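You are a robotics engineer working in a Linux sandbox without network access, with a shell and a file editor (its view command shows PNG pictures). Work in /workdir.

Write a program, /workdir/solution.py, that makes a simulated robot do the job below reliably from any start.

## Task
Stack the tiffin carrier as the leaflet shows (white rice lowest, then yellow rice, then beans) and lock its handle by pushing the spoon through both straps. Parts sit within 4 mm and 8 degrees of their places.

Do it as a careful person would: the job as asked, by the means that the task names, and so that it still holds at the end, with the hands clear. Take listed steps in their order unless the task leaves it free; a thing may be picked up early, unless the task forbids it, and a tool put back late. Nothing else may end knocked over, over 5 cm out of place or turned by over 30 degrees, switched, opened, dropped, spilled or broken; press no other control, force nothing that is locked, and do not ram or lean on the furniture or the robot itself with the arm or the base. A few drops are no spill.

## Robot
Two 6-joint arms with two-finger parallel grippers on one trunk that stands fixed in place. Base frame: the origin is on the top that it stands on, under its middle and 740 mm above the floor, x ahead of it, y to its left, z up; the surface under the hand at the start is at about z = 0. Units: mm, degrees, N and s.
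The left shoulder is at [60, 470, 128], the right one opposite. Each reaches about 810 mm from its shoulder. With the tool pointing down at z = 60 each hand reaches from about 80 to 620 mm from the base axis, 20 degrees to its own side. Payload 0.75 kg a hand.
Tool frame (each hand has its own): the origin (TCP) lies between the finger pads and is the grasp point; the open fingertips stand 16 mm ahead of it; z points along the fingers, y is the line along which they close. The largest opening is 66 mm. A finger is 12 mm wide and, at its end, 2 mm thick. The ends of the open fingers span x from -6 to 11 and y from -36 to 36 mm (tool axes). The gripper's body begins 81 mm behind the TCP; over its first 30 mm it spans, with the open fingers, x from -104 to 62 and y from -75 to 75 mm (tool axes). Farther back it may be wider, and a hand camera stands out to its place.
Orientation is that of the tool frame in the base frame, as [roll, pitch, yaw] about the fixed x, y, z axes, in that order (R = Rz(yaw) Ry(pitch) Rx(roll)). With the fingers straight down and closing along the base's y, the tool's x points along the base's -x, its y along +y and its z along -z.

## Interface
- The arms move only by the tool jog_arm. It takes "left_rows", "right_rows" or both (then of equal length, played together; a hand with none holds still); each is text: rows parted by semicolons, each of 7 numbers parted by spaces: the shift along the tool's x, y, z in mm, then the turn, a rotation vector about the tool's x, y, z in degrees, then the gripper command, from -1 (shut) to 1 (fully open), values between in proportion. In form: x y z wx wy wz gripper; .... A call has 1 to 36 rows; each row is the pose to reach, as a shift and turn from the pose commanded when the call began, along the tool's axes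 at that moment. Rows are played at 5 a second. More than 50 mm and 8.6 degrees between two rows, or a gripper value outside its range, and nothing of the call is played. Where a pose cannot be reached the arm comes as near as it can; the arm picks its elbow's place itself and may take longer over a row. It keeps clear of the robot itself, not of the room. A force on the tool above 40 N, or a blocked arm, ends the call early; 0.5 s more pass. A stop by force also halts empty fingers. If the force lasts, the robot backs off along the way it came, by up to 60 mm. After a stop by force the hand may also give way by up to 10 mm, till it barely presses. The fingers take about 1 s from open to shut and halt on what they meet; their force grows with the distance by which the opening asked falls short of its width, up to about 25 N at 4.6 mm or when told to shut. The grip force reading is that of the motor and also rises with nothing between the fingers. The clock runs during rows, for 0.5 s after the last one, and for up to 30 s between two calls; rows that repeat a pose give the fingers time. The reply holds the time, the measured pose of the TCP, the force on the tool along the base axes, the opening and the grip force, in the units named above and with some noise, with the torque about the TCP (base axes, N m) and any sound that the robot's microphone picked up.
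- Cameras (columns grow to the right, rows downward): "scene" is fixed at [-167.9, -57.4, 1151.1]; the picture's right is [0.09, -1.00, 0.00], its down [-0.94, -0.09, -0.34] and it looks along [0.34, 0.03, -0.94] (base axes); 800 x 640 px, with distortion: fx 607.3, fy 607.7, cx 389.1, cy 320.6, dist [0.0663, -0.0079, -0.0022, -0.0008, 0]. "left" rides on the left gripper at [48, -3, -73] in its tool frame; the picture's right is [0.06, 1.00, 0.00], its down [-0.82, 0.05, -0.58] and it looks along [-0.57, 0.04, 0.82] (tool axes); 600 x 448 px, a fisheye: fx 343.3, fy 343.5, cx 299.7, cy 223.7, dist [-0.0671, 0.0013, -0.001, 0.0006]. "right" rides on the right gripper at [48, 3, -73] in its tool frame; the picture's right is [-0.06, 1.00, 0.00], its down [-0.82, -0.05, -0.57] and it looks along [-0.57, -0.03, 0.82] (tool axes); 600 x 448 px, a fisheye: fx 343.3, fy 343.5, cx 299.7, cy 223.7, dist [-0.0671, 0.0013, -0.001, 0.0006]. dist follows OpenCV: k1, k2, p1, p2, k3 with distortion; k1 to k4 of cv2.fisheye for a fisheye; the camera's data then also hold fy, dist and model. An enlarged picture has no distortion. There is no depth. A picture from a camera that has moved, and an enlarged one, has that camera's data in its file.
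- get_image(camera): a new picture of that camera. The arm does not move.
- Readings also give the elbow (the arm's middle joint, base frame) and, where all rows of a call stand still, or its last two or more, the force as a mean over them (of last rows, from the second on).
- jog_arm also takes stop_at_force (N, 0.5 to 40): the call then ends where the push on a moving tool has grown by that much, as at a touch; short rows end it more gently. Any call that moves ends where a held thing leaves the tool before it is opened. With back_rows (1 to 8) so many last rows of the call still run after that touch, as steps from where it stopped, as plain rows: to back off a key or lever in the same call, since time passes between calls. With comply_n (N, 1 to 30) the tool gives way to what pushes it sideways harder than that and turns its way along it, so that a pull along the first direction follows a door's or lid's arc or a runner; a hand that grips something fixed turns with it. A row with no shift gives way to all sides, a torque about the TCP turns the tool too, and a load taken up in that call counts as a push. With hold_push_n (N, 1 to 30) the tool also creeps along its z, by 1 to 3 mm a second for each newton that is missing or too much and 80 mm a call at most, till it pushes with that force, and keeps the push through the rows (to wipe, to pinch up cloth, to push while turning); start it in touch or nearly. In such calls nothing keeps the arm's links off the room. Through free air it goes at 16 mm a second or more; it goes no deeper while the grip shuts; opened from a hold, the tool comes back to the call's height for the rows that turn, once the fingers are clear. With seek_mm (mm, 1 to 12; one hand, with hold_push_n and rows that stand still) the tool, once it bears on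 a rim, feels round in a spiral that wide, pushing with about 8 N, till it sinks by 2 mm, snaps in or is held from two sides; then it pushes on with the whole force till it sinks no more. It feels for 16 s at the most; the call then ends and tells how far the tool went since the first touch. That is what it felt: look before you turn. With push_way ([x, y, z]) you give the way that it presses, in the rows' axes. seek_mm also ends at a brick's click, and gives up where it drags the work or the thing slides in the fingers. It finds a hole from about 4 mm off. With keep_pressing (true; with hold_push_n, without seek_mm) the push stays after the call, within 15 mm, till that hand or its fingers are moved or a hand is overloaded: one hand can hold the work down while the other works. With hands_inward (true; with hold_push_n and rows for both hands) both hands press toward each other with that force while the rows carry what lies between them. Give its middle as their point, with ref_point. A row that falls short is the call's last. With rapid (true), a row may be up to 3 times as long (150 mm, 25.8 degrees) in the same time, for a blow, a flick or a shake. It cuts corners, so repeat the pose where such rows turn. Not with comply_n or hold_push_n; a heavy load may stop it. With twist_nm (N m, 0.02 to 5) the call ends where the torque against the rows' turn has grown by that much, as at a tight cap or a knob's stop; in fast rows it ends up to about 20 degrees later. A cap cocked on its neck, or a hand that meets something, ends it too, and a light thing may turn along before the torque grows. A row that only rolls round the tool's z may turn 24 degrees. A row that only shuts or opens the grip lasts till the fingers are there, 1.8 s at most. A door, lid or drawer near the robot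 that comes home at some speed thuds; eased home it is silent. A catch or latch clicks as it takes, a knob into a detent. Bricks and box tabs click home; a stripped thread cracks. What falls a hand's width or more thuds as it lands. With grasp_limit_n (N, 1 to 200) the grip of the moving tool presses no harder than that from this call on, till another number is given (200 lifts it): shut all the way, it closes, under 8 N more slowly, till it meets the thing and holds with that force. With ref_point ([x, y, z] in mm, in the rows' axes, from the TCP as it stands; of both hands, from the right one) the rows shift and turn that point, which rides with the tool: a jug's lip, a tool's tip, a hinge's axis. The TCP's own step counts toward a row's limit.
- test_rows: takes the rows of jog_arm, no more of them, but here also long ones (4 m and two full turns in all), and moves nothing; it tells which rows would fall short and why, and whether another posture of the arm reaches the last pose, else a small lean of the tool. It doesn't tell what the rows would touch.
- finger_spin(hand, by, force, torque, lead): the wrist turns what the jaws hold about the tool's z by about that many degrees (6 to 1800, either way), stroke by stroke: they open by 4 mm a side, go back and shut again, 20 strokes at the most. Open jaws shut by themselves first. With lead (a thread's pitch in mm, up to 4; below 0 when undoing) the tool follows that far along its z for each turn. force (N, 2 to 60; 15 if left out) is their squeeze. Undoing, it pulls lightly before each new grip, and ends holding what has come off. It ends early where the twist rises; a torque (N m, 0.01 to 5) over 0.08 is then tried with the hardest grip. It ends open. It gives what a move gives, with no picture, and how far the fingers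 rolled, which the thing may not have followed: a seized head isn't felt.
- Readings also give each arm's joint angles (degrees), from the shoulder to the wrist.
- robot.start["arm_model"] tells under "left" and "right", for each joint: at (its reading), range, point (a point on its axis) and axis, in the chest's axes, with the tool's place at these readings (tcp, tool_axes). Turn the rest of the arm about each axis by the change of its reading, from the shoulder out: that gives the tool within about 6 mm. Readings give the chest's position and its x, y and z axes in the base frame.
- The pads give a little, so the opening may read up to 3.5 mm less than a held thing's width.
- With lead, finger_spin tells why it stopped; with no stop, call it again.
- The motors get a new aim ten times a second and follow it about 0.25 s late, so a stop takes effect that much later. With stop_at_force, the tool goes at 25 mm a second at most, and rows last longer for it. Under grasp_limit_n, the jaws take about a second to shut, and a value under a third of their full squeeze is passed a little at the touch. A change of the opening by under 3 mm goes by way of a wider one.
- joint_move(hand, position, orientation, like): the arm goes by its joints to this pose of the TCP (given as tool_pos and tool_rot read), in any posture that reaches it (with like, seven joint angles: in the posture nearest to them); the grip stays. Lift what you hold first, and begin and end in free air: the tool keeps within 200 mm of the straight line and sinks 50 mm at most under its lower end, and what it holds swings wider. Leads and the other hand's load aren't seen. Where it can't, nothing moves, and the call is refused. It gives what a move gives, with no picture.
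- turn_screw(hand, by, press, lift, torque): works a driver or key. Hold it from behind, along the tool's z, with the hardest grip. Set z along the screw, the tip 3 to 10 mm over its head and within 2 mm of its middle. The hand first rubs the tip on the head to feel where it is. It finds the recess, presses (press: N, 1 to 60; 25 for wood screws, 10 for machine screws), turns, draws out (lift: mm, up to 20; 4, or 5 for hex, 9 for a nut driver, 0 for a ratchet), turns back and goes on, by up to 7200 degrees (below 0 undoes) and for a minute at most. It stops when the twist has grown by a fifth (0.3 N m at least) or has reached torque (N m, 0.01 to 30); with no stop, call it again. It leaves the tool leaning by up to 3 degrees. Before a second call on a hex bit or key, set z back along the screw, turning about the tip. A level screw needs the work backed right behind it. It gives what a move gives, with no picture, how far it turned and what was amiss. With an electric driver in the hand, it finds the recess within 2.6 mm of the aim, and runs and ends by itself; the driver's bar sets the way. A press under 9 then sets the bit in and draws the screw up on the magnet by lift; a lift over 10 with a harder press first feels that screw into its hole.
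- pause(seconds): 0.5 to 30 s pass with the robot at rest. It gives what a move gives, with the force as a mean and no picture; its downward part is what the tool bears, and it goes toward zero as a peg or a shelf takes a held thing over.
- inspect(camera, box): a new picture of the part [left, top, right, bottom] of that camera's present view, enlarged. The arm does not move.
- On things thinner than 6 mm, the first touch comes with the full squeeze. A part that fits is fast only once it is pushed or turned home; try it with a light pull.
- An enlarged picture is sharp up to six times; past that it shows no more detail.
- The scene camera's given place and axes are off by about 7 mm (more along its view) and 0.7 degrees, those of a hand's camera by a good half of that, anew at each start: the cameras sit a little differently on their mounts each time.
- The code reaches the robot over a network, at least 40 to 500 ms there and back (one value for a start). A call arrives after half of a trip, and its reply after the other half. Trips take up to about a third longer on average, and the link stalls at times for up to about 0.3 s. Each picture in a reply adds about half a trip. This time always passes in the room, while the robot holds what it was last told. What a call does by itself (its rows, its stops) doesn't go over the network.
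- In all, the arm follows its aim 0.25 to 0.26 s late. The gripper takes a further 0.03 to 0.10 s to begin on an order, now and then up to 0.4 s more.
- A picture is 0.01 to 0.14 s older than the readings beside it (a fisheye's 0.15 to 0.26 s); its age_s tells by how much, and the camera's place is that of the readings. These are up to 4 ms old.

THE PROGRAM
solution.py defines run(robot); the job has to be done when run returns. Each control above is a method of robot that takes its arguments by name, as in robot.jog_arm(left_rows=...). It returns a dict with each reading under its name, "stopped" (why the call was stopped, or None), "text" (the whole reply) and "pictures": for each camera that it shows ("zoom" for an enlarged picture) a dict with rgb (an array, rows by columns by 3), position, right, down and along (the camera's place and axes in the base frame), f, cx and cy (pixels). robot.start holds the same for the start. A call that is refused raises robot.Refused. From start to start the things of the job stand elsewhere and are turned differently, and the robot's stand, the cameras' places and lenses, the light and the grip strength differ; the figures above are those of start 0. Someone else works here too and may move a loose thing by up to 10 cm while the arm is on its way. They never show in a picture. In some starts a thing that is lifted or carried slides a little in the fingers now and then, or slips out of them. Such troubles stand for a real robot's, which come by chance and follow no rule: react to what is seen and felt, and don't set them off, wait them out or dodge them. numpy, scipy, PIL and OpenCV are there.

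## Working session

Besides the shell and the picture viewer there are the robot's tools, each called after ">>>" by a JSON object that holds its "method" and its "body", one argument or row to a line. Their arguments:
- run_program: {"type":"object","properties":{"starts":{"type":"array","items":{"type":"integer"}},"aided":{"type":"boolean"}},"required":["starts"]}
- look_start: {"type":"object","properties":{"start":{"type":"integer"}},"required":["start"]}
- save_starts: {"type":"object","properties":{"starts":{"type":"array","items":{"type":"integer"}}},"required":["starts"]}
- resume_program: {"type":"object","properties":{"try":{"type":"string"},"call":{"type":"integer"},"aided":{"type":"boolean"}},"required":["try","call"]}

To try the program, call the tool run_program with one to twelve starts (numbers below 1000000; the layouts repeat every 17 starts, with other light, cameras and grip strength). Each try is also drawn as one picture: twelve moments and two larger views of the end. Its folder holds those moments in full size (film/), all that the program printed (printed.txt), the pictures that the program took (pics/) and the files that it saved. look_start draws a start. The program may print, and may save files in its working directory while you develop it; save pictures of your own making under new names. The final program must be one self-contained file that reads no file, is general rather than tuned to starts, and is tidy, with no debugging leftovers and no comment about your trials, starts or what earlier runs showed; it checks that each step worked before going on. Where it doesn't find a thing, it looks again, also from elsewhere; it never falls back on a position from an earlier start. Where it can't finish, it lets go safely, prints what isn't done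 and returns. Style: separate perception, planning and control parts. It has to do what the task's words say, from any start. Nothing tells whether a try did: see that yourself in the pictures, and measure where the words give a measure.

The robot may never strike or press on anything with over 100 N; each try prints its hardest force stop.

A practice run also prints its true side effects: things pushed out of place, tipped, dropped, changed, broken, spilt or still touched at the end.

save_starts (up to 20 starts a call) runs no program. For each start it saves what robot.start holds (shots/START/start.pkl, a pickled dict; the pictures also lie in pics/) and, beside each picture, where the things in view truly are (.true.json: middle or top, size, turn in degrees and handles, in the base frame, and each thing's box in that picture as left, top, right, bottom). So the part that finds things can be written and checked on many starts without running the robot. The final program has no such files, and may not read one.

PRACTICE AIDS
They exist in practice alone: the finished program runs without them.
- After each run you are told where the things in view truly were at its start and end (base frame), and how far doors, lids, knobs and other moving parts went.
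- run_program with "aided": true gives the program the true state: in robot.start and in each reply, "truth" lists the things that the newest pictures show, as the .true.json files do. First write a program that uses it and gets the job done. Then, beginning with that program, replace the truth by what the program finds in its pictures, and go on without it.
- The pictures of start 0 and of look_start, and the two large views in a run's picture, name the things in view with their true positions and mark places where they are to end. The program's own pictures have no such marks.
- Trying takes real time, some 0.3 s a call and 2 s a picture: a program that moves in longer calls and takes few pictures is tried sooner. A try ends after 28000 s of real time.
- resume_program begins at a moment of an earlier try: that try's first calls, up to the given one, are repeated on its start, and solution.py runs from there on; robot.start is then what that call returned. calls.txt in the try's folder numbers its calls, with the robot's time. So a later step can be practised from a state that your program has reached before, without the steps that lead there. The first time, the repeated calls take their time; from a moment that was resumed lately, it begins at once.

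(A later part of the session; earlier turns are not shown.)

```bash
cd /workdir && cat src/80_job.py
```

```text
# ----------------------------------------------------------------------------
# Control: handling one part
# ----------------------------------------------------------------------------

PUSHED = variance(4, 4, 0.5, 0.8, 0.8, 2.5)       # the carrier, when a part has caught on it
SETTLED = variance(1, 1, 1.5, 1.5, 1.5, 1.5)      # a part, when the fingers let go
SLID = variance(1, 0.3, 1, 0.5, 2, 0.5)           # a part between the pads, in the tool's axes
SAGGED = variance(4, 1, 5, 7, 6, 2)               # a part that has slid to the fingertips
MOST_SLIDE = 7.0                                  # a part that has slid farther is set down and taken anew
CHECKPOINT = 135.0                                # from where a part that is let fall still misses the carrier
STRAP_TIPS = box_corners((-STRAP_OUT, STRAP_OUT), (-9, 9), (HOLE_LOW - 5, STRAP_TOP))


class Handling:
    """One hand's dealings with one part, while the other hand watches."""

    ASKEW = variance([0] * 6)                 # how far the part may lie from flat
    LODGED = variance(5, 5, 5, 6, 6, 6)       # how unsure its pose is when it has fallen into the carrier

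    def __init__(self, bench, part, hand, spot):
        self.bench, self.room, self.eyes, self.arm = bench, bench.room, bench.eyes, bench.arms[hand]
        self.part, self.name, self.hand, self.watcher = part, part.name, hand, other(hand)
        self.spot = spot      # where the part can be put back
        self.home = None      # where it is to go, in the frame's axes
        self.start = None     # where it sets out for there
        self.planned = None   # the grip that it was to be taken with
        self.shoved = 0.0     # how far it has pushed the carrier

    # Taking it

    def pick(self, transfer):
        tool = transfer.source.pose @ transfer.grip
        grip = self.planned = inverse(self.room.pose(self.name)) @ tool
        self.bench.park(self.watcher)
        self.bench.go(self.hand, tool @ shift(0, 0, -APPROACH), self.part.opening)
        self.room.loosen(self.name, self.ASKEW)
        self.sight(APPROACH)
        self.arm.slide(self.room.pose(self.name) @ grip @ shift(0, 0, -28))
        self.sight(28)
        self.close_on(grip)
        if self.way_out():
            self.withdraw()
        else:
            self.arm.lift(LIFT + 8, pace=5)
        self.check_hold()

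    def sight(self, back):
        """See the part ahead of the open fingers, or draw back."""
        before = self.room.pose(self.name)
        seen = self.eyes.look(self.hand, [self.name], margin=20, jolts={self.name: level(before, MOVED)})
        drift = to_step(inverse(before) @ self.room.pose(self.name))
        if not seen or norm(drift[:3]) > 30 or (abs(drift[5]) > 12 and self.part is not LID):
            self.arm.slide(self.room.tool(self.hand) @ shift(0, 0, back - APPROACH))
            raise Trouble(f"the {self.name} is not where it was")

    def widths(self, grip):
        return self.part.widths

    def close_on(self, grip):
        room, arm, name, hand = self.room, self.arm, self.name, self.hand
        tolerance = np.array([3.0, 2.0, 1.8, 2.0, 3.0, 3.0])
        arm.slide(room.pose(name) @ grip)
        for _ in range(3):
            self.sight(0)
            step = to_step(inverse(room.tool(hand)) @ room.pose(name) @ grip)
            if (np.abs(step) < tolerance).all() or arm.presses:
                break
            arm.nudge(room.tool(hand), step, tolerance)
        arm.ease()
        least, most = self.widths(grip)
        if not least < arm.set_jaws(0) < most:
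            arm.set_jaws(self.part.opening)
            arm.slide(room.tool(hand) @ shift(0, 0, -APPROACH))
            raise Trouble(f"the fingers missed the {name}")
        room.hand_over(name, hand)
        room.loosen(name, SETTLED)
        room.loosen((hand, "play"), Room.PLAY / 2)

    # Holding it

    def grip(self):
        return inverse(self.room.poses[self.name])

    def slid(self, size, spread=SLID):
        return about(self.grip() @ shift(0, 0, 8), spread * size ** 2)

    def holds(self):
        return self.arm.load == self.name and self.room.opening[self.hand] > EMPTY

    def see_hold(self):
        """See how the part lies in the fingers."""
        self.room.loosen(self.name, self.slid(0.2))
        if not (self.holds() and any(self.eyes.look(self.hand, [self.name], jolts={self.name: jolt})
                                     for jolt in (self.slid(3), self.slid(1, SAGGED)))):
            raise Trouble(f"the {self.name} is not held as it should be")

    def check_hold(self):
        """Make sure that the part is still deep enough in the fingers to be carried on."""
        self.see_hold()
        if (apply(inverse(self.grip()) @ self.planned, FINGERTIP) - FINGERTIP)[2] > MOST_SLIDE:
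            raise Trouble(f"the {self.name} has slid toward the fingertips")

    def best_site(self, sites):
        return GripPlanner(self.part, obstacles_for(self.room, self.part)).site(self.hand, self.grip(), sites)

    def release(self, back):
        self.room.hand_over(self.name, None)
        self.arm.set_jaws(self.part.opening)
        self.arm.unload()
        self.room.loosen(self.name, SETTLED)
        self.room.loosen((self.hand, "play"), Room.PLAY / 2)
        self.arm.slide(self.room.tool(self.hand) @ shift(0, 0, -back), pace=5)

    def set_down(self, spot):
        """Stand the held part on the table."""
        spot = self.best_site(table_sites(self.part, spot)).pose
        self.bench.go(self.hand, shift(0, 0, LIFT) @ spot @ self.grip())
        self.see_hold()
        self.arm.slide(shift(0, 0, 12) @ spot @ self.grip(), pace=5)
        self.arm.unload()
        sink = min(4, apply(spot @ self.grip(), FINGERTIP)[2] + 3)
        self.arm.slide(shift(0, 0, -sink) @ spot @ self.grip(), pace=2.5, touching=True)
        self.arm.ease()
        self.release(APPROACH)
        T = shift(*(self.room.pose(self.name) - spot)[:2, 3], 0) @ spot
        if tilt_of(T) > 10 and not toppled(T):
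            T = standing(*T[:2, 3], heading(T[:3, 0]))
        self.room.put(self.name, T, level(T, variance(4, 4, 0.5, 0.7, 0.7, 3)))
        self.sight(APPROACH)

    # Steering it by sight, in the frame's axes

    def in_carrier(self):
        return inverse(self.room.pose("frame")) @ self.room.pose(self.name)

    def miss(self, goal, point=np.eye(4)):
        """The step that would bring a point of the part to where it is with the part at its goal."""
        return to_step(inverse(self.in_carrier() @ point) @ goal @ point)

    def move(self, goal, **options):
        self.arm.slide(self.room.pose("frame") @ goal @ self.grip(), **options)

    def focus(self):
        return np.r_[self.room.skin(self.name), apply(self.room.pose("frame"), STRAP_TIPS)]

    def watch(self, own=True):
        """Look at the held part and the straps, with one or both cameras."""
        room, name = self.room, self.name
        if not self.holds():
            raise Trouble(f"the {name} has left the hand")
        room.loosen(name, self.slid(0.2))
        room.loosen("frame", PUSHED / 20 ** 2)
        names, jolts = [*room.stack()[-1:], "frame", name], {name: self.slid(3), "frame": PUSHED}
        seen = self.eyes.look(self.watcher, names, self.focus(), jolts=jolts)
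        if own or name not in seen or "frame" not in seen:
            seen += self.eyes.look(self.hand, names[::-1], self.focus(), jolts=jolts)
        if not set(names[:-1]) & set(seen):
            raise Trouble("the frame is not to be seen")
        if name not in seen and not self.guided():
            self.see_hold()

    def guided(self):
        """Whether the carrier itself keeps the part on its way."""
        return False

    def steer(self, goal, tolerance, point=np.eye(4), tries=6, own=False):
        """Nudge the part till it is seen at the goal."""
        tolerance = np.array(tolerance, float)
        for attempt in range(tries + 1):
            self.watch(own or attempt == 0)
            step = self.miss(goal, point)
            if (np.abs(step) < tolerance * (1 + attempt / 10)).all():
                return True
            if attempt < tries:
                self.arm.nudge(self.room.pose(self.name) @ point, step, tolerance)
        return False

    # Bringing it to the carrier

    def post_watcher(self, site):
        """Bring the free hand to where its camera sees the part go in, from beside the straps."""
        frame = self.room.pose("frame")
        sweep = [arm_bodies(self.hand, joints(self.hand, T), self.part.opening) for T in site.tools(self.grip())]
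        if self.part is SPOON:
            points = np.concatenate([apply(T, box_corners((SPOON_TIP, -50), (0,), (0,))) for T in site.way])
            height = 0.35
        else:
            points = apply(frame, np.r_[ring(52, STRAP_TOP + 10, 8), ring(52, self.part.seat + 30, 8)])
            height = 0.5
        points = np.r_[points, apply(frame, STRAP_TIPS)]
        options = [(cost + 2.5 * (way @ frame[:3, 0]) ** 2 + 2 * abs(way[2] - height), T) for cost, T, way
                   in viewpoints(self.watcher, apply(frame, (0, 0, 165)), (250, 310, 380, 460), (20, 30, 42, 55))]
        self.bench.look_from(self.watcher, options, points, sweep[0] + sweep[-2],
                             sum(sweep, []) + [(self.part.shape, T) for T in site.way])

    def frame_stands(self, within=25):
        """Whether the watcher sees the frame about where it was."""
        room = self.room
        before = room.pose("frame")
        seen = self.eyes.look(self.watcher, ["frame", *room.stack()[-1:]], margin=25, jolts={"frame": MOVED})
        return "frame" in seen and norm(to_step(inverse(before) @ room.pose("frame"))) < within

    def line_up(self):
        """Bring the part before the carrier, and the watcher beside it."""
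        for _ in range(4):
            site = self.best_site(carrier_sites(self.part, self.room.pose("frame")))
            self.home, self.start = (inverse(self.room.pose("frame")) @ T for T in (site.pose, site.way[0]))
            self.post_watcher(site)
            if self.frame_stands():
                self.check_hold()
                post = self.room.tool(self.watcher)
                for short in (CHECKPOINT, 0):
                    self.bench.go(self.hand, self.room.pose("frame") @ self.start @ self.grip(), short=short)
                    self.check_hold()
                if not alike(post, self.room.tool(self.watcher)):
                    self.post_watcher(site)
                if self.frame_stands():
                    return
            self.bench.search("frame")
        raise Trouble("the frame does not stay in its place")

    def insert(self):
        self.line_up()
        self.enter()
        self.seat()
        self.settle()

    def settle(self):
        """Let go of the part, and take it anew till it is seen to stay in its place."""
        for _ in range(4):
            grip = self.regrip()
            if self.arm.load:
                self.release(BACK_OFF)
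            if self.in_place():
                return self.rise()
            self.close_on(grip)
            self.seat()
        raise Trouble(f"the {self.name} does not come to its place")

    def in_place(self, fell=False):
        """Look at the part in the carrier. If it was set down there and sits well, it goes with the frame."""
        room, name = self.room, self.name
        seen = sum((self.eyes.look(hand, ["frame", *room.stack()[-1:], name], self.focus(),
                                   jolts={name: SETTLED * 4, "frame": PUSHED}) for hand in (self.watcher, self.hand)), [])
        if name not in seen:
            raise Trouble(f"the {name} is not to be seen in the carrier")
        if self.part is LID and self.bench.finder.beans_show(self.watcher):
            raise Trouble("the lid does not cover the beans")
        if self.sits() and not fell:
            room.hand_over(name, "frame")
        return name in room.stack()

    def rise(self):
        self.arm.lift(max(STRAP_TOP + 25 - self.room.tool(self.hand)[2, 3], 15), pace=10)

    # After trouble

    def withdraw(self):
        """Draw the held part out of the carrier by strides, but let go of it if the carrier comes along."""
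        room, strides = self.room, [np.eye(4)]
        for leg in self.way_out():
            strides += [shift(*leg * share) @ strides[-1] for share in np.linspace(0, 1, int(norm(leg) / 30) + 2)[1:]]
        if self.home is None:
            self.post_watcher(Site([room.pose("frame") @ stride @ self.in_carrier() for stride in strides[::-1]], BACK_OFF))
        self.frame_stands()
        T = self.in_carrier()
        for stride in strides[1:]:
            tool = room.tool(self.hand)
            self.move(stride @ T, pace=5)
            if stride is not strides[-1] and not self.frame_stands(8):
                self.arm.slide(tool, pace=5)
                self.release(BACK_OFF)
                raise Trouble(f"the {self.name} catches in the carrier")

    def recover(self):
        """Get the hand clear and the part standing where it is known to be."""
        room, name = self.room, self.name
        if self.holds():
            if self.way_out():
                self.withdraw()
            return self.set_down(self.spot)
        fell = self.arm.load == name
        if fell:
            self.release(BACK_OFF)
        self.rise()
        T = room.pose(name)
        if norm(self.in_carrier()[:2, 3]) < 190 and T[2, 3] > 1:
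            guesses = [(name, room.pose("frame") @ guess) for guess in self.lodgings()]
            if any(self.bench.finder.identify(hand, guesses, self.LODGED) for hand in (self.hand, self.watcher)):
                with contextlib.suppress(Trouble):
                    return self.in_place(fell)
        room.put(name, standing(*T[:2, 3], heading(T[:3, 0])), MOVED)
        self.bench.search(name)

    def abandon(self):
        """Let go of the part on the table, or else on whatever is below it."""
        if self.holds():
            with contextlib.suppress(Trouble):
                self.recover()
        if self.holds():
            with contextlib.suppress(Trouble):
                drop = self.room.skin(self.name)[:, 2].min()
                self.arm.slide(shift(0, 0, -drop) @ self.room.tool(self.hand), pace=5, touching=True, stop_at_force=10)
            self.release(BACK_OFF)
        self.rise()


class Threading(Handling):
    """A tier, the lid or the handle goes down between and over the straps."""

    def at(self, z):
        return shift(0, 0, z - self.part.seat) @ self.home

    def tolerance(self, across, along, height, tilt, yaw):
        """For the lid any turn will do, and its axes are not those of the straps."""
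        return (across, across, height, tilt, tilt, 90) if self.part is LID else (across, along, height, 1.3 * tilt, tilt, yaw)

    def enter(self):
        entry, seat = self.part.entry, self.part.seat
        self.steer(self.at(STRAP_TOP + 9), self.tolerance(1.5, 3, 3.5, 1.5, 2.7))
        for _ in range(6):
            self.move(self.at(entry + 5), pace=4)
            self.steer(self.at(entry + 5), self.tolerance(0.9, 1.8, 2.5, 1.5, 1.8), shift(0, 0, STRAP_TOP - entry))
            self.move(self.at(entry - 13), pace=3, touching=True)
            self.watch()
            if apply(self.in_carrier(), ring(56, 0))[:, 2].max() < entry - 4:
                break
        else:
            for hand in HANDS:
                self.room.loosen((hand, "offset"), Room.OFFSET)
            raise Trouble(f"the {self.name} does not go over the straps")
        for z in np.linspace(entry - 13, seat + 8, int((entry - seat + 20) / 42) + 1)[1:-1]:
            self.move(self.at(z), pace=5)
            self.steer(self.at(z), self.tolerance(1.5, 1.5, 5, 2, 2.7), tries=2)

    def seat(self):
        seat = self.part.seat
        for _ in range(3):
            self.move(self.at(seat + 8), pace=5)
            self.steer(self.at(seat + 8), self.tolerance(1.2, 1.2, 4, 2, 2.7), tries=3)
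            self.arm.unload()
            self.move(self.at(seat - 3), pace=2.5, touching=True)
            self.watch()
            if self.in_carrier()[2, 3] < seat + 2.5:
                return

    def regrip(self):
        return self.grip()

    def sits(self):
        T = self.in_carrier()
        return norm(T[:2, 3]) < 3.5 and abs(T[2, 3] - self.part.seat) < 1.8 and tilt_of(T) < 2

    def way_out(self):
        """The straight legs by which the part comes free of the carrier, if it is in there."""
        place = self.in_carrier()[:3, 3]
        return [(STRAP_TOP + 18 - place[2]) * Z] if norm(place[:2]) < 40 and place[2] < STRAP_TOP + 10 else []

    def lodgings(self):
        """Where the part may have come to rest in the carrier."""
        return [shift(0, 0, z) for z in np.arange(self.part.seat, STRAP_TOP + 5, 10)]


class Locking(Handling):
    """The spoon, held by its stem, goes through the holes of both straps, and is pushed home by its bowl."""

    ASKEW = variance(0, 0, 4, 1.5, 2, 0)
    LODGED = variance(8, 7, 3, 6, 4, 4)
    TIP = shift(SPOON_TIP, 0, 0)
    STRIDE, END = 28.0, SPOON_TIP + SPOON_HOME

    def at(self, x, above=0.0):
        """The spoon's pose with its tip that far before the carrier's axis."""
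        share = (x - self.END) / (SPOON_WAIT - self.END)
        return shift(0, 0, above) @ self.home @ from_step(share * to_step(inverse(self.home) @ self.start))

    def tip(self):
        """The tip, from the middle of the line through both holes."""
        return apply(shift(SPOON_HOME, 0, 0) @ inverse(self.home) @ self.in_carrier(), self.TIP[:3, 3])

    def on_line(self, across, above):
        return (np.abs(self.tip()[1:]) < (across, above)).all()

    def guided(self):
        return self.home is not None and self.tip()[0] < STRAP_IN - 10 and self.on_line(4, 3)

    def widths(self, grip):
        return BOWL_WIDTHS if by_bowl(grip) else self.part.widths

    def focus(self):
        skin = self.room.skin(self.name)
        return np.r_[skin[SPOON.shape.skin[:, 0] < 0], apply(self.room.pose("frame"), STRAP_TIPS)]

    def push(self, x, pace=3):
        """Move the tip on to x, and tell whether it got there with the carrier standing still."""
        top = apply(self.room.pose("frame"), (0, 0, HOLE_LOW))
        self.move(self.at(x), pace=pace)
        self.watch()
        shove = norm(apply(self.room.pose("frame"), (0, 0, HOLE_LOW)) - top)
        if shove < 3.5:
            return self.tip()[0] < x + 5
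        self.shoved += shove
        if self.shoved > 20:
            raise Trouble("the spoon pushes the carrier along")
        return False

    def aim(self, x, above=0.0, tries=5):
        return self.steer(self.at(x, above), (2.2, 1.5, 0.9 + above / 4, 6, 0.9, 1.2), self.TIP, tries, own=True)

    def mount_ledge(self):
        """Bring the tip from well above onto the end of the handle's plate, which lies before the first hole."""
        self.move(self.at(PLATE_END + 7, 4), pace=4)
        self.aim(PLATE_END + 7, 4)
        self.move(self.at(STRAP_OUT + 5, 4), pace=3)

    def pierce(self, face):
        """Bring the tip through the strap whose near side is at x = face."""
        for _ in range(8):
            if self.tip()[0] > PLATE_END or (face > 0 and self.tip()[2] < -3.5):
                self.mount_ledge()
            elif (self.aim(face + 4) or self.on_line(2.8, 2.3)) and self.push(face - 8) and self.on_line(5, 4):
                return
            else:
                self.move(self.at(face + 5, 1), pace=3)
            self.watch()
        raise Trouble("the spoon does not go through the strap")

    def advance(self, x):
        """Slide the spoon on through the holes that it is in, a stride at a time."""
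        for _ in range(10):
            goal = max(self.tip()[0] - self.STRIDE, x)
            if not self.push(goal, pace=4):
                self.aim(self.tip()[0] + 8, tries=3)
            elif goal == x:
                return
        raise Trouble("the spoon sticks")

    def enter(self):
        self.watch()
        self.pierce(STRAP_OUT)
        self.advance(-STRAP_IN + 8)
        self.pierce(-STRAP_IN)

    def seat(self):
        if by_bowl(self.grip()):
            self.advance(self.END)
            self.steer(self.at(self.END, -1), (1.2, 3, 3, 8, 3, 3))

    def regrip(self):
        return shift(*((SPOON_BOWL, 0, -8) - apply(self.planned, FINGERTIP))) @ self.planned

    def sits(self):
        return any((np.abs(self.miss(turn(Z, a) @ shift(SPOON_HOME, 0, SPOON.seat))) < (3, 3.5, 3.5, 15, 4, 4)).all()
                   for a in (0, 180))

    def way_out(self):
        T = self.in_carrier()
        tip, outward = apply(T, self.TIP[:3, 3]), unit(T[:3, 0] * [1, 1, 0])
        depth = STRAP_OUT + 5 - tip @ outward
        back = T[:3, 0] * max(depth, 0) / (T[:3, 0] @ outward)
        inside = -14 < depth < 170 and abs(np.cross(outward, tip)[2]) < 40 and 35 < (tip + back)[2] < STRAP_TOP + 5
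        return [back, 24 * outward + 8 * Z * (tilt_of(T) > 8)] if inside else []

    def lodgings(self):
        """The spoon may lie on the plate, hang in a hole, or stand on its bowl against a strap."""
        tips = [shift(x, 0, SPOON.seat) for x in range(-90, -19, 14)]
        tips += [shift(STRAP_OUT - 1, 0, HOLE_LOW + 4) @ turn(Y, angle) @ shift(-depth, 0, 0)
                 for angle in (22, 31, 40, 49) for depth in range(8, 110, 14)]
        tips += [shift(STRAP_OUT + 3, 0, 2 - 2 * SPOON_TIP * np.sin(np.radians(angle))) @ turn(Y, angle)
                 for angle in range(12, 58, 4)]
        return [turn(Z, 180 * (self.in_carrier()[0, 0] < 0)) @ tip @ inverse(self.TIP) for tip in tips]

    def recover(self):
        """A spoon that is through both straps stays there, and is taken anew by its bowl."""
        if self.home is not None and self.tip()[0] < -STRAP_OUT and self.on_line(8, 8):
            lying = self.home @ shift(self.tip()[0] - self.END, 0, -2)
            if self.arm.load:
                self.release(BACK_OFF)
            self.frame_stands()
            lying = self.room.pose("frame") @ lying
            self.arm.slide(lying @ self.regrip() @ shift(0, 0, -45), pace=5)
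            if self.bench.finder.identify(self.hand, [(self.name, lying)], self.LODGED):
                return self.settle()
        return super().recover()


# ----------------------------------------------------------------------------
# Control: the job
# ----------------------------------------------------------------------------

def obstacles_for(room, part):
    """The block is in the spoon's way only if the spoon lies beside it."""
    return room.things(but=[part.name] + ["block"] * (part is SPOON and int(room.pose(part.name)[2, 3]) > 21))


def add_part(bench, part):
    """Bring one part from the table into the carrier, by way of another spot if need be."""
    room, handling, failed, losses = bench.room, None, [], 0
    spot = room.pose(part.name)
    for _ in range(12):
        try:
            if handling:
                handling.recover()
            handling = None
            if part.name not in room.stack():
                T = room.pose(part.name)
                if T[2, 3] < 30 and (tilt_of(T) < 4 or toppled(T)):
                    spot = T
                transfer, last = GripPlanner(part, obstacles_for(room, part), failed).next_transfer(
                    table_sites(part, T), carrier_sites(part, room.pose("frame")))
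                failed.append(transfer)
                handling = (Locking if part is SPOON else Threading)(bench, part, transfer.hand, spot)
                handling.pick(transfer)
                handling.insert() if last else handling.set_down(transfer.target.pose)
                handling = None
                failed.pop()
        except Trouble as trouble:
            print(f"Trouble with the {part.name}: {trouble}")
            losses += isinstance(trouble, Lost)
        if part.name in room.stack():
            return
        if losses == 2:
            break
    if handling:
        handling.abandon()
    raise Trouble(f"the {part.name} could not be brought into the carrier")


def run(robot):
    bench = Bench(robot)
    try:
        for hand in HANDS:
            bench.eyes.calibrate(hand)
        bench.survey(set(SHAPES) - {"block"})
        for part in PARTS:
            add_part(bench, part)
    except Trouble as trouble:
        print("Giving up:", trouble)
    for hand in HANDS:
        with contextlib.suppress(Trouble):
            bench.park(hand)
    missing = [part.name for part in PARTS if part.name not in bench.room.stack()]
    print("Not in the carrier: " + ", ".join(missing) if missing else "The carrier is stacked and locked.")
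```

>>> {"method": "run_program", "body": {
  "starts": [97,98,99,100,101,102,103,104,105,106,107,108]
}}

```text
start 97: the program ran to its end; ended at 560 s after 368 calls; force stops 0; side effects: none; picture: runs/021_start97/film.png
truly, at the start (base frame, mm): tiffin carrier frame middle [180.0, -15.0, 92.0], turned -11.0 degrees; deep tiffin tier middle [497.0, 143.0, 29.0], turned 101.0 degrees; medium tiffin tier middle [502.0, 346.0, 25.0], turned 90.0 degrees; shallow tiffin tier middle [310.0, 241.0, 21.0], turned -155.0 degrees; tiffin lid middle [420.0, -85.0, 12.0], turned 173.0 degrees; carrier handle middle [348.0, 103.0, 29.0], turned 6.0 degrees; locking spoon middle [284.0, -215.0, 23.0], turned -113.0 degrees; spoon block middle [281.0, -222.0, 12.0], turned -113.0 degrees; leaflet middle [647.0, -183.0, 133.0], turned -94.0 degrees
truly, at the end (base frame, mm): tiffin carrier frame middle [180.0, -17.0, 92.0], turned -11.0 degrees; deep tiffin tier middle [181.0, -17.0, 32.0], turned -11.0 degrees; medium tiffin tier middle [180.0, -17.0, 82.0], turned -11.0 degrees; shallow tiffin tier middle [180.0, -17.0, 124.0], turned 169.0 degrees; tiffin lid middle [181.0, -16.0, 153.0], turned 115.0 degrees; carrier handle middle [181.0, -16.0, 194.0], turned -11.0 degrees; locking spoon middle [193.0, -18.0, 167.0], turned -11.0 degrees; spoon block middle [281.0, -222.0, 12.0], turned -113.0 degrees
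The carrier is stacked and locked.
calls 368 sim 560s real 1781s

start 98: the program ran to its end; ended at 982 s after 600 calls; force stops 0; side effects: none; picture: runs/021_start98/film.png
truly, at the start (base frame, mm): tiffin carrier frame middle [499.0, 26.0, 92.0], turned -84.0 degrees; deep tiffin tier middle [170.0, -124.0, 29.0], turned -43.0 degrees; medium tiffin tier middle [236.0, 342.0, 25.0], turned 85.0 degrees; shallow tiffin tier middle [282.0, 112.0, 21.0], turned 86.0 degrees; tiffin lid middle [381.0, -358.0, 12.0], turned -48.0 degrees; carrier handle middle [405.0, 291.0, 29.0], turned 126.0 degrees; locking spoon middle [239.0, -398.0, 23.0], turned -109.0 degrees; leaflet middle [584.0, -310.0, 133.0], turned -88.0 degrees; spoon block middle [237.0, -405.0, 12.0], turned -109.0 degrees
truly, at the end (base frame, mm): tiffin carrier frame middle [503.0, 25.0, 92.0], turned -83.0 degrees; deep tiffin tier middle [503.0, 25.0, 32.0], turned -84.0 degrees; medium tiffin tier middle [503.0, 25.0, 82.0], turned -83.0 degrees; shallow tiffin tier middle [503.0, 24.0, 124.0], turned 96.0 degrees; tiffin lid middle [502.0, 25.0, 153.0], turned -26.0 degrees; carrier handle middle [502.0, 26.0, 194.0], turned 97.0 degrees; locking spoon middle [357.0, -58.0, 1.0], turned 119.0 degrees; spoon block middle [237.0, -405.0, 12.0], turned -109.0 degrees; leaflet middle [584.0, -310.0, 133.0], turned -88.0 degrees
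Trouble with the yellow rice: the left arm does not reach
Trouble with the yellow rice: the yellow rice does not go over the straps
Trouble with the spoon: the spoon is not held as it should be
Trouble with the spoon: the spoon is not held as it should be
Trouble with the spoon: the spoon is not held as it should be
Trouble with the spoon: the spoon is not held as it should be
Trouble with the spoon: the spoon is not held as it should be
Trouble with the spoon: the spoon is not held as it should be
Trouble with the spoon: the spoon is not held as it should be
Trouble with the spoon: the spoon is not held as it should be
Trouble with the spoon: the spoon is not held as it should be
Trouble with the spoon: the spoon is not held as it should be
Trouble with the spoon: the spoon is not held as it should be
Giving up: the spoon could not be brought into the carrier
Not in the carrier: spoon
calls 600 sim 982s real 2570s

start 99: the program ran to its end; ended at 692 s after 395 calls; force stops 0; side effects: none; picture: runs/021_start99/film.png
truly, at the start (base frame, mm): tiffin carrier frame middle [270.0, 76.0, 92.0], turned 2.0 degrees; deep tiffin tier middle [152.0, -121.0, 29.0], turned 12.0 degrees; medium tiffin tier middle [224.0, 399.0, 25.0], turned -159.0 degrees; shallow tiffin tier middle [131.0, 236.0, 21.0], turned 103.0 degrees; tiffin lid middle [315.0, -336.0, 12.0], turned -93.0 degrees; carrier handle middle [432.0, 122.0, 29.0], turned -178.0 degrees; locking spoon middle [183.0, -333.0, 23.0], turned -69.0 degrees; leaflet middle [563.0, -216.0, 133.0], turned -92.0 degrees; spoon block middle [185.0, -340.0, 12.0], turned -69.0 degrees
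truly, at the end (base frame, mm): tiffin carrier frame middle [271.0, 71.0, 92.0], turned 1.0 degrees; deep tiffin tier middle [272.0, 70.0, 32.0], turned 1.0 degrees; medium tiffin tier middle [271.0, 70.0, 82.0], turned 1.0 degrees; shallow tiffin tier middle [271.0, 69.0, 124.0], turned -179.0 degrees; tiffin lid middle [271.0, 70.0, 153.0], turned 103.0 degrees; carrier handle middle [271.0, 70.0, 194.0], turned 1.0 degrees; locking spoon middle [283.0, 72.0, 167.0], turned 1.0 degrees; spoon block middle [185.0, -341.0, 12.0], turned -69.0 degrees; leaflet middle [563.0, -216.0, 133.0], turned -92.0 degrees
The carrier is stacked and locked.
calls 395 sim 692s real 1906s

start 100: the program ran to its end; ended at 495 s after 286 calls; force stops 0; side effects: none; picture: runs/021_start100/film.png
truly, at the start (base frame, mm): tiffin carrier frame middle [97.0, 143.0, 92.0], turned 43.0 degrees; deep tiffin tier middle [244.0, -63.0, 29.0], turned 84.0 degrees; medium tiffin tier middle [95.0, 313.0, 25.0], turned -172.0 degrees; shallow tiffin tier middle [262.0, 172.0, 21.0], turned -90.0 degrees; tiffin lid middle [269.0, -341.0, 12.0], turned 14.0 degrees; carrier handle middle [323.0, 339.0, 29.0], turned 19.0 degrees; locking spoon middle [118.0, -296.0, 23.0], turned -124.0 degrees; leaflet middle [492.0, -119.0, 133.0], turned -94.0 degrees; spoon block middle [114.0, -302.0, 12.0], turned -124.0 degrees
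truly, at the end (base frame, mm): tiffin carrier frame middle [96.0, 147.0, 92.0], turned 47.0 degrees; deep tiffin tier middle [256.0, 100.0, 51.0], turned 113.0 degrees; medium tiffin tier middle [95.0, 313.0, 25.0], turned -172.0 degrees; shallow tiffin tier middle [265.0, 173.0, 21.0], turned -87.0 degrees; tiffin lid middle [269.0, -341.0, 12.0], turned 14.0 degrees; carrier handle middle [323.0, 339.0, 29.0], turned 19.0 degrees; locking spoon middle [118.0, -296.0, 23.0], turned -124.0 degrees; spoon block middle [114.0, -302.0, 12.0], turned -124.0 degrees
Trouble with the white rice: the left arm was stopped: stopped in row 13 (left hand): the held thing left the tool; the commanded pose is now the measured one
Trouble with the white rice: not found: white rice
Trouble with the white rice: not found: white rice
Giving up: the white rice could not be brought into the carrier
Not in the carrier: white rice, yellow rice, beans, lid, handle, spoon
calls 286 sim 495s real 1351s

start 101: the program ran to its end; ended at 683 s after 374 calls; force stops 0; side effects: none; picture: runs/021_start101/film.png
truly, at the start (base frame, mm): tiffin carrier frame middle [401.0, -5.0, 92.0], turned -112.0 degrees; deep tiffin tier middle [412.0, -397.0, 29.0], turned -16.0 degrees; medium tiffin tier middle [323.0, 440.0, 25.0], turned 71.0 degrees; shallow tiffin tier middle [223.0, -6.0, 21.0], turned 104.0 degrees; tiffin lid middle [401.0, -190.0, 12.0], turned 16.0 degrees; carrier handle middle [158.0, 166.0, 29.0], turned 32.0 degrees; locking spoon middle [286.0, -196.0, 23.0], turned -95.0 degrees; spoon block middle [286.0, -203.0, 12.0], turned -95.0 degrees; leaflet middle [655.0, -271.0, 133.0], turned -90.0 degrees
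truly, at the end (base frame, mm): tiffin carrier frame middle [401.0, -5.0, 92.0], turned -112.0 degrees; deep tiffin tier middle [400.0, -6.0, 32.0], turned -111.0 degrees; medium tiffin tier middle [401.0, -6.0, 82.0], turned 68.0 degrees; shallow tiffin tier middle [401.0, -5.0, 124.0], turned 68.0 degrees; tiffin lid middle [401.0, -4.0, 153.0], turned 84.0 degrees; carrier handle middle [400.0, -5.0, 194.0], turned 68.0 degrees; locking spoon middle [396.0, -17.0, 167.0], turned -112.0 degrees; spoon block middle [285.0, -203.0, 12.0], turned -96.0 degrees
The carrier is stacked and locked.
calls 374 sim 683s real 1947s

start 102: the program ran to its end; ended at 649 s after 380 calls; force stops 0; side effects: none; picture: runs/021_start102/film.png
truly, at the start (base frame, mm): tiffin carrier frame middle [229.0, -57.0, 92.0], turned -44.0 degrees; deep tiffin tier middle [328.0, -232.0, 29.0], turned -95.0 degrees; medium tiffin tier middle [278.0, 173.0, 25.0], turned 11.0 degrees; shallow tiffin tier middle [408.0, -34.0, 21.0], turned 143.0 degrees; tiffin lid middle [309.0, -496.0, 12.0], turned 117.0 degrees; carrier handle middle [445.0, 255.0, 29.0], turned 108.0 degrees; locking spoon middle [193.0, -303.0, 23.0], turned -116.0 degrees; leaflet middle [595.0, -393.0, 133.0], turned -91.0 degrees; spoon block middle [190.0, -310.0, 12.0], turned -116.0 degrees
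truly, at the end (base frame, mm): tiffin carrier frame middle [231.0, -54.0, 92.0], turned -45.0 degrees; deep tiffin tier middle [232.0, -55.0, 32.0], turned 135.0 degrees; medium tiffin tier middle [232.0, -55.0, 82.0], turned -46.0 degrees; shallow tiffin tier middle [232.0, -54.0, 124.0], turned 135.0 degrees; tiffin lid middle [232.0, -53.0, 153.0], turned -62.0 degrees; carrier handle middle [230.0, -54.0, 194.0], turned 135.0 degrees; locking spoon middle [239.0, -64.0, 167.0], turned -45.0 degrees; spoon block middle [190.0, -309.0, 12.0], turned -116.0 degrees; leaflet middle [595.0, -393.0, 133.0], turned -91.0 degrees
Trouble with the white rice: the white rice is not where it was
The carrier is stacked and locked.
calls 380 sim 649s real 1950s

start 103: the program ran to its end; ended at 149 s after 98 calls; force stops 0; side effects: none; picture: runs/021_start103/film.png
truly, at the start (base frame, mm): tiffin carrier frame middle [419.0, 81.0, 92.0], turned 178.0 degrees; deep tiffin tier middle [245.0, 15.0, 29.0], turned -180.0 degrees; medium tiffin tier middle [381.0, 474.0, 25.0], turned 61.0 degrees; shallow tiffin tier middle [115.0, 199.0, 21.0], turned -57.0 degrees; tiffin lid middle [322.0, -211.0, 12.0], turned -52.0 degrees; carrier handle middle [516.0, 305.0, 29.0], turned -31.0 degrees; locking spoon middle [158.0, -272.0, 23.0], turned -70.0 degrees; spoon block middle [161.0, -279.0, 12.0], turned -70.0 degrees; leaflet middle [625.0, -238.0, 133.0], turned -97.0 degrees
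truly, at the end (base frame, mm): tiffin carrier frame middle [419.0, 81.0, 92.0], turned 178.0 degrees; deep tiffin tier middle [245.0, 15.0, 29.0], turned -180.0 degrees; medium tiffin tier middle [381.0, 474.0, 25.0], turned 61.0 degrees; shallow tiffin tier middle [115.0, 199.0, 21.0], turned -57.0 degrees; tiffin lid middle [322.0, -211.0, 12.0], turned -52.0 degrees; carrier handle middle [516.0, 305.0, 29.0], turned -31.0 degrees; locking spoon middle [158.0, -272.0, 23.0], turned -70.0 degrees; spoon block middle [161.0, -279.0, 12.0], turned -70.0 degrees
Giving up: not found: yellow rice
Not in the carrier: white rice, yellow rice, beans, lid, handle, spoon
calls 98 sim 148s real 471s

start 104: the program ran to its end; ended at 546 s after 383 calls; force stops 0; side effects: none; picture: runs/021_start104/film.png
truly, at the start (base frame, mm): tiffin carrier frame middle [393.0, 138.0, 92.0], turned 102.0 degrees; deep tiffin tier middle [159.0, -52.0, 29.0], turned 80.0 degrees; medium tiffin tier middle [266.0, 472.0, 25.0], turned -158.0 degrees; shallow tiffin tier middle [203.0, 165.0, 21.0], turned 22.0 degrees; tiffin lid middle [307.0, -100.0, 12.0], turned 0.0 degrees; carrier handle middle [242.0, 312.0, 29.0], turned 141.0 degrees; locking spoon middle [64.0, -258.0, 23.0], turned -93.0 degrees; leaflet middle [528.0, -236.0, 133.0], turned -95.0 degrees; spoon block middle [63.0, -265.0, 12.0], turned -93.0 degrees
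truly, at the end (base frame, mm): tiffin carrier frame middle [395.0, 137.0, 92.0], turned 102.0 degrees; deep tiffin tier middle [396.0, 137.0, 32.0], turned -77.0 degrees; medium tiffin tier middle [396.0, 137.0, 82.0], turned 103.0 degrees; shallow tiffin tier middle [397.0, 137.0, 124.0], turned 102.0 degrees; tiffin lid middle [397.0, 135.0, 153.0], turned -48.0 degrees; carrier handle middle [396.0, 138.0, 194.0], turned 102.0 degrees; locking spoon middle [398.0, 124.0, 167.0], turned -78.0 degrees; leaflet middle [528.0, -236.0, 133.0], turned -95.0 degrees; spoon block middle [63.0, -265.0, 12.0], turned -93.0 degrees
The carrier is stacked and locked.
calls 383 sim 546s real 1886s

start 105: the program ran to its end; ended at 584 s after 396 calls; force stops 0; side effects: none; picture: runs/021_start105/film.png
truly, at the start (base frame, mm): tiffin carrier frame middle [406.0, -13.0, 92.0], turned 15.0 degrees; deep tiffin tier middle [227.0, -84.0, 29.0], turned 153.0 degrees; medium tiffin tier middle [484.0, 261.0, 25.0], turned 31.0 degrees; shallow tiffin tier middle [240.0, 141.0, 21.0], turned 124.0 degrees; tiffin lid middle [401.0, -355.0, 12.0], turned -90.0 degrees; carrier handle middle [595.0, 72.0, 29.0], turned -25.0 degrees; locking spoon middle [256.0, -310.0, 23.0], turned -120.0 degrees; spoon block middle [252.0, -316.0, 12.0], turned -120.0 degrees; leaflet middle [604.0, -248.0, 133.0], turned -93.0 degrees
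truly, at the end (base frame, mm): tiffin carrier frame middle [408.0, -14.0, 92.0], turned 15.0 degrees; deep tiffin tier middle [408.0, -15.0, 32.0], turned -165.0 degrees; medium tiffin tier middle [409.0, -15.0, 82.0], turned 14.0 degrees; shallow tiffin tier middle [409.0, -14.0, 124.0], turned -164.0 degrees; tiffin lid middle [410.0, -13.0, 153.0], turned -57.0 degrees; carrier handle middle [406.0, -14.0, 194.0], turned 14.0 degrees; locking spoon middle [395.0, -19.0, 167.0], turned -165.0 degrees; spoon block middle [252.0, -316.0, 12.0], turned -120.0 degrees; leaflet middle [604.0, -248.0, 133.0], turned -93.0 degrees
Trouble with the white rice: the right arm was stopped: stopped in row 6 (right hand): the held thing left the tool; the commanded pose is now the measured one
The carrier is stacked and locked.
calls 396 sim 584s real 1992s

start 106: the program ran to its end; ended at 622 s after 397 calls; force stops 0; side effects: none; picture: runs/021_start106/film.png
truly, at the start (base frame, mm): tiffin carrier frame middle [359.0, 40.0, 92.0], turned 166.0 degrees; deep tiffin tier middle [200.0, -96.0, 29.0], turned -98.0 degrees; medium tiffin tier middle [467.0, 377.0, 25.0], turned 64.0 degrees; shallow tiffin tier middle [279.0, 286.0, 21.0], turned 131.0 degrees; tiffin lid middle [375.0, -184.0, 12.0], turned -178.0 degrees; carrier handle middle [484.0, 159.0, 29.0], turned 95.0 degrees; locking spoon middle [264.0, -348.0, 23.0], turned -77.0 degrees; spoon block middle [266.0, -355.0, 12.0], turned -77.0 degrees; leaflet middle [658.0, -227.0, 133.0], turned -91.0 degrees
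truly, at the end (base frame, mm): tiffin carrier frame middle [352.0, 136.0, 92.0], turned 172.0 degrees; deep tiffin tier middle [351.0, 137.0, 32.0], turned -8.0 degrees; medium tiffin tier middle [352.0, 137.0, 82.0], turned -8.0 degrees; shallow tiffin tier middle [352.0, 136.0, 124.0], turned 172.0 degrees; tiffin lid middle [353.0, 135.0, 153.0], turned 145.0 degrees; carrier handle middle [351.0, 136.0, 194.0], turned 172.0 degrees; locking spoon middle [339.0, 138.0, 167.0], turned 172.0 degrees; spoon block middle [265.0, -354.0, 12.0], turned -78.0 degrees
The carrier is stacked and locked.
calls 397 sim 622s real 1970s

start 107: the program ran to its end; ended at 737 s after 381 calls; force stops 0; side effects: none; picture: runs/021_start107/film.png
truly, at the start (base frame, mm): tiffin carrier frame middle [252.0, 69.0, 92.0], turned -59.0 degrees; deep tiffin tier middle [205.0, -128.0, 29.0], turned 95.0 degrees; medium tiffin tier middle [379.0, 418.0, 25.0], turned -61.0 degrees; shallow tiffin tier middle [74.0, 232.0, 21.0], turned 60.0 degrees; tiffin lid middle [358.0, -119.0, 12.0], turned 59.0 degrees; carrier handle middle [365.0, 248.0, 29.0], turned 14.0 degrees; locking spoon middle [286.0, -357.0, 23.0], turned -109.0 degrees; leaflet middle [579.0, -233.0, 133.0], turned -92.0 degrees; spoon block middle [284.0, -364.0, 12.0], turned -109.0 degrees
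truly, at the end (base frame, mm): tiffin carrier frame middle [252.0, 68.0, 92.0], turned -60.0 degrees; deep tiffin tier middle [252.0, 67.0, 32.0], turned 120.0 degrees; medium tiffin tier middle [252.0, 67.0, 82.0], turned -60.0 degrees; shallow tiffin tier middle [253.0, 68.0, 124.0], turned 119.0 degrees; tiffin lid middle [253.0, 69.0, 153.0], turned 119.0 degrees; carrier handle middle [253.0, 68.0, 194.0], turned -59.0 degrees; locking spoon middle [259.0, 58.0, 167.0], turned -59.0 degrees; spoon block middle [284.0, -364.0, 12.0], turned -109.0 degrees; leaflet middle [579.0, -233.0, 133.0], turned -92.0 degrees
The carrier is stacked and locked.
calls 381 sim 737s real 2066s

start 108: the program ran to its end; ended at 821 s after 419 calls; force stops 3, the hardest at 56 N; side effects: none; picture: runs/021_start108/film.png
truly, at the start (base frame, mm): tiffin carrier frame middle [407.0, 138.0, 92.0], turned 169.0 degrees; deep tiffin tier middle [207.0, -183.0, 29.0], turned -92.0 degrees; medium tiffin tier middle [275.0, 377.0, 25.0], turned -149.0 degrees; shallow tiffin tier middle [231.0, -21.0, 21.0], turned -53.0 degrees; tiffin lid middle [434.0, -372.0, 12.0], turned 156.0 degrees; carrier handle middle [269.0, 169.0, 29.0], turned 94.0 degrees; locking spoon middle [231.0, -397.0, 23.0], turned -114.0 degrees; spoon block middle [228.0, -403.0, 12.0], turned -114.0 degrees; leaflet middle [657.0, -262.0, 133.0], turned -90.0 degrees
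truly, at the end (base frame, mm): tiffin carrier frame middle [407.0, 138.0, 92.0], turned 169.0 degrees; deep tiffin tier middle [408.0, 137.0, 32.0], turned 168.0 degrees; medium tiffin tier middle [408.0, 138.0, 82.0], turned -12.0 degrees; shallow tiffin tier middle [408.0, 137.0, 124.0], turned -11.0 degrees; tiffin lid middle [407.0, 137.0, 153.0], turned -23.0 degrees; carrier handle middle [406.0, 138.0, 194.0], turned 169.0 degrees; locking spoon middle [214.0, -3.0, 1.0], turned -29.0 degrees; spoon block middle [228.0, -404.0, 12.0], turned -114.0 degrees
Trouble with the white rice: the white rice has slid toward the fingertips
Trouble with the white rice: the right arm was stopped: stopped in row 8 (right hand): the held thing left the tool; the commanded pose is now the measured one
Trouble with the white rice: the white rice is not where it was
Trouble with the white rice: the white rice is not held as it should be
Trouble with the spoon: the spoon has slid toward the fingertips
Trouble with the spoon: the right arm was stopped: stopped in row 5 (right hand): the force on the tool passed its limit at 41 N (the readings are from after the stop); the commanded pose is now the measured one
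Trouble with the spoon: the right hand cannot put the spoon down as it holds it
Trouble with the spoon: the right hand cannot put the spoon down as it holds it
Trouble with the spoon: the right hand cannot put the spoon down as it holds it
Trouble with the spoon: the right hand cannot put the spoon down as it holds it
Trouble with the spoon: the right hand cannot put the spoon down as it holds it
Trouble with the spoon: the right hand cannot put the spoon down as it holds it
Trouble with the spoon: the right hand cannot put the spoon down as it holds it
Trouble with the spoon: the right hand cannot put the spoon down as it holds it
Trouble with the spoon: the right hand cannot put the spoon down as it holds it
Trouble with the spoon: the right hand cannot put the spoon down as it holds it
Giving up: the right arm was stopped: stopped in row 3 (right hand): the force on the tool passed its limit at 56 N (the readings are from after the stop); the commanded pose is now the measured one
Not in the carrier: spoon
calls 418 sim 821s real 2116s
```

```bash
cd /workdir && mkdir -p src_021 && cp src/*.py src_021/ && cat /tmp/show.sh; cat dev/suffix.py; ls runs/021_start103 | head -50
```

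```text
#!/bin/bash
awk -F'[][]' -v a=$2 -v b=$3 '{split($2,x," "); if (x[1]>=a && x[1]<=b) print}' /workdir/runs/$1/log.txt | cut -c1-${4:-170}


# ======== development only ========
import pickle, time as _time, traceback
np.set_printoptions(precision=1, suppress=True, linewidth=200)
_NAMES={'tiffin carrier frame':'frame','deep tiffin tier':'white rice','medium tiffin tier':'yellow rice','shallow tiffin tier':'beans','tiffin lid':'lid','carrier handle':'handle','locking spoon':'spoon','spoon block':'block','leaflet':'leaflet'}
_S=dict(n=0,t=0,truth={},fresh={},file=None,fits=[],moves=[],job=None)
def log(*a):
    if _S['file'] is None: _S['file']=open('log.txt','w')
    print(f"[{_S['n']:3d} {_S['t']:5.0f}]",*a,file=_S['file'],flush=True)
class _Spy:
    def __init__(s,robot):
        s._r=robot; s.start=robot.start; s.Refused=robot.Refused; s._note(robot.start)
    def _note(s,r):
        _S['t']=r.get('time',_S['t'])
        if r.get('truth') is not None:
            tr=r['truth']; tr=tr if isinstance(tr,list) else sum(tr.values(),[])
            _S['fresh']={_NAMES.get(o['name'],o['name']):o for o in tr}; _S['truth'].update(_S['fresh'])
    def __getattr__(s,k):
        f=getattr(s._r,k)
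        def g(**kw):
            r=f(**kw); _S['n']+=1; s._note(r); _S['last']=r
            if r.get('stopped'): log('STOPPED',r['text'][:600])
            elif 'sound' in r and r['sound']: log('SOUND',r['sound'])
            return r
        return g
def _wrap(cls,name,before=None,after=None):
    f=getattr(cls,name)
    def g(self,*a,**k):
        x=before(self,*a,**k) if before else None
        r=f(self,*a,**k)
        if after: after(self,r,x,*a,**k)
        return r
    setattr(cls,name,g)
def _overlay(pic,fit,ok):
    if not hasattr(pic,'im'): pic.im=pic.rgb[:,:,::-1].copy()
    if fit.count:
        px=pic.project(apply(fit.T,fit.points))
        for p,w in zip(px,fit.support):
            cv2.circle(pic.im,tuple(int(v) for v in p*16),14,((0,255,0) if ok else (255,255,0)) if w>0.35 else (0,0,255),-1,cv2.LINE_AA,4)
    cv2.putText(pic.im,str(_S['n']),(4,16),0,0.55,(0,255,255),1)
    cv2.imwrite(f"ov_{_S['n']:03d}.jpg",pic.im,[1,88])
def _fit_after(self,fit,x,hand,name,picture,spread):
    room=self; guess=inverse(room.camera(hand))@room.pose(name); d=to_step(inverse(guess)@fit.T)
    if room is not _S['job'].room:
        _S.setdefault('trials',[]).append((fit.quality,name,fit,picture))
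        if not _S.get('ident'): log(f'   wide {hand[0]} {name:11s} q{fit.quality:.2f} n{fit.count:3d} d{d}'); _S['trials']=[]
        return
    log(f"   fit {hand[0]} {name:11s} q{fit.quality:.2f} n{fit.count:3d} d{d} sd{np.sqrt(np.diag(spread))}")
    _overlay(picture,fit,fit.quality>=Eyes.GOOD_FIT)
    _S['fits'].append(dict(n=_S['n'],hand=hand,name=name,guess=guess,T=fit.T,q=fit.quality,count=fit.count,info=fit.information,spread=spread,
        cam=room.camera(hand),read=dict(room.q),poses={n:room.pose(n) for n in room.poses},holder=dict(room.holder),joints={h:room.joints(h) for h in HANDS},opening=dict(room.opening),truth=_S['fresh']))
_wrap(Room,'fit',after=_fit_after)
def _follow_after(self,r,x,path,touching=False,**k):
    room=self.room; want=path[-1]-x; got=room.joints(self.hand)-x
    e=to_step(inverse(pose(None,tool_pose(self.hand,path[-1])[:3,3]))@pose(None,room.tool(self.hand)[:3,3]))[:3]
    L=_S['last']
    with np.printoptions(precision=2):
        log(f" move {self.hand[0]} {len(path):2d} want{want} miss{got-want} xyz{e.round(1)} sag{self.sag} F{np.round(L[self.hand+'_wrist_force'])} w{L[self.hand+'_grip_width']}")
    _S['moves'].append(dict(n=_S['n'],hand=self.hand,want=want,got=got,q=room.q[self.hand],sag=self.sag,slack=self.slack,load=self.load,touching=touching,last=path[-1]-(path[-2] if len(path)>1 else x)))
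_wrap(Arm,'follow',before=lambda s,*a,**k:s.room.joints(s.hand),after=_follow_after)
_wrap(Arm,'set_jaws',after=lambda s,r,x,o:log(' jaws',s.hand,o,'->',r))
def _true_rel(name):
    a,b=_S['truth'].get('frame'),_S['fresh'].get(name)
    if not a or not b: return ''
    F=standing(a['centre'][0],a['centre'][1],a['yaw'])
    return f"true c{apply(inverse(F),b['centre'])} yaw{wrap(b['yaw']-a['yaw'],180):.0f} tilt{b['tilt']}"
def _watch_after(self,r,x,own=True):
    part=self.part; T=self.in_carrier(); c=(part.shape.low+part.shape.high)/2*[0,0,1]
    e=Rotation.from_matrix(T[:3,:3]).as_euler('xyz',degrees=True); e[2]=wrap(e[2],180)
    F=self.room.pose('frame'); f=_S['truth'].get('frame')
    log(f"  WATCH {part.name} est c{apply(T,c)} rpy{e} z{T[2,3]:.1f} "+(f"tip{self.tip()} " if part is SPOON and self.home is not None else '')+f"{_true_rel(part.name)} F{F[:2,3]}"+(f"{f['centre'][:2]}t{f['tilt']}" if f else ''))
_wrap(Handling,'watch',after=_watch_after)
_wrap(Handling,'in_place',after=lambda s,r,x,*a:(_watch_after(s,r,x),log('== in_place',s.name,r)))
for _c,_ns in ((Handling,('pick','insert','set_down','release','post_watcher','steer','recover','withdraw','close_on','line_up')),(Bench,('park','search')),(Threading,('seat',)),(Locking,('pierce','mount_ledge','advance','seat'))):
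    for _n in _ns: _wrap(_c,_n,before=lambda s,*a,_n=_n,**k:log('==',_n,getattr(s,'name',''),*[v for v in a if isinstance(v,(str,float))]))
_wrap(GripPlanner,'next_transfer',after=lambda s,r,x,*a:log('== plan',s.part.name,r[0].hand,f'cost {r[0].cost:.1f} tilt {180-tilt_of(r[0].grip):.0f} at',apply(r[0].grip,FINGERTIP),'last',r[1],r[0].target.pose[:3,3]))
_wrap(Bench,'__init__',after=lambda s,r,x,robot:_S.update(job=s))
_wrap(Trouble,'__init__',after=lambda s,r,x,*a:log('== TROUBLE',*a))
def _truth_pose(name):
    o=_S['truth'][name]; c=o['centre']
    return standing(c[0],c[1],o['yaw'],c[2]+3 if name=='spoon' else 0)
def _identify_after(self,r,x,hand,rivals,*a):
    tr=_S.pop('trials',[]); out=''; _S['ident']=False
    for n in {t[1] for t in tr}:
        q=sorted([t for t in tr if t[1]==n],key=lambda t:-t[0]); out+=f" {n}: n{q[0][2].count} "+' '.join(f'{t[0]:.2f}' for t in q[:4])
    log('== identify',r,rivals[0][1][:2,3],out)
    if tr: t=max(tr,key=lambda t:t[0]); _overlay(t[3],t[2],r)
_wrap(Finder,'identify',before=lambda *a:_S.update(ident=True),after=_identify_after)
def _leaf_after(self,r,x):
    room=self.room
    log('== leaflet',sorted(round(float(m[0]),2) for m in LEAFLET_MARKS.matches(room,self.views,0.5)))
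    log('== found',{n:[round(float(v),1) for v in (*room.pose(n)[:3,3],heading(room.pose(n)[:3,0]))] for n in room.poses})
    log('== offsets',room.offset)
    if _STOP=='survey': raise Trouble('survey only')
_wrap(Finder,'place_leaflet',after=_leaf_after)
_wrap(Finder,'beans_show',after=lambda s,r,x,h:log('== beans_show',r))
_STOP=None
_run=run
def run(robot):
    t0=_time.time()
    try: _run(_Spy(robot))
    except Exception: print(traceback.format_exc()[-900:]); log(traceback.format_exc())
    pickle.dump((_S['fits'],_S['moves']),open('log.pkl','wb'))
    print(f"calls {_S['n']} sim {_S['t']:.0f}s real {_time.time()-t0:.0f}s")
calls.txt
film
film.png
log.pkl
log.txt
ov_003.jpg
ov_004.jpg
ov_008.jpg
ov_011.jpg
ov_012.jpg
ov_013.jpg
ov_014.jpg
ov_017.jpg
ov_018.jpg
ov_019.jpg
ov_022.jpg
ov_023.jpg
ov_026.jpg
ov_032.jpg
ov_035.jpg
ov_038.jpg
ov_041.jpg
ov_047.jpg
ov_052.jpg
ov_062.jpg
ov_065.jpg
ov_073.jpg
ov_085.jpg
ov_090.jpg
ov_093.jpg
pics
printed.txt
solution.py
```

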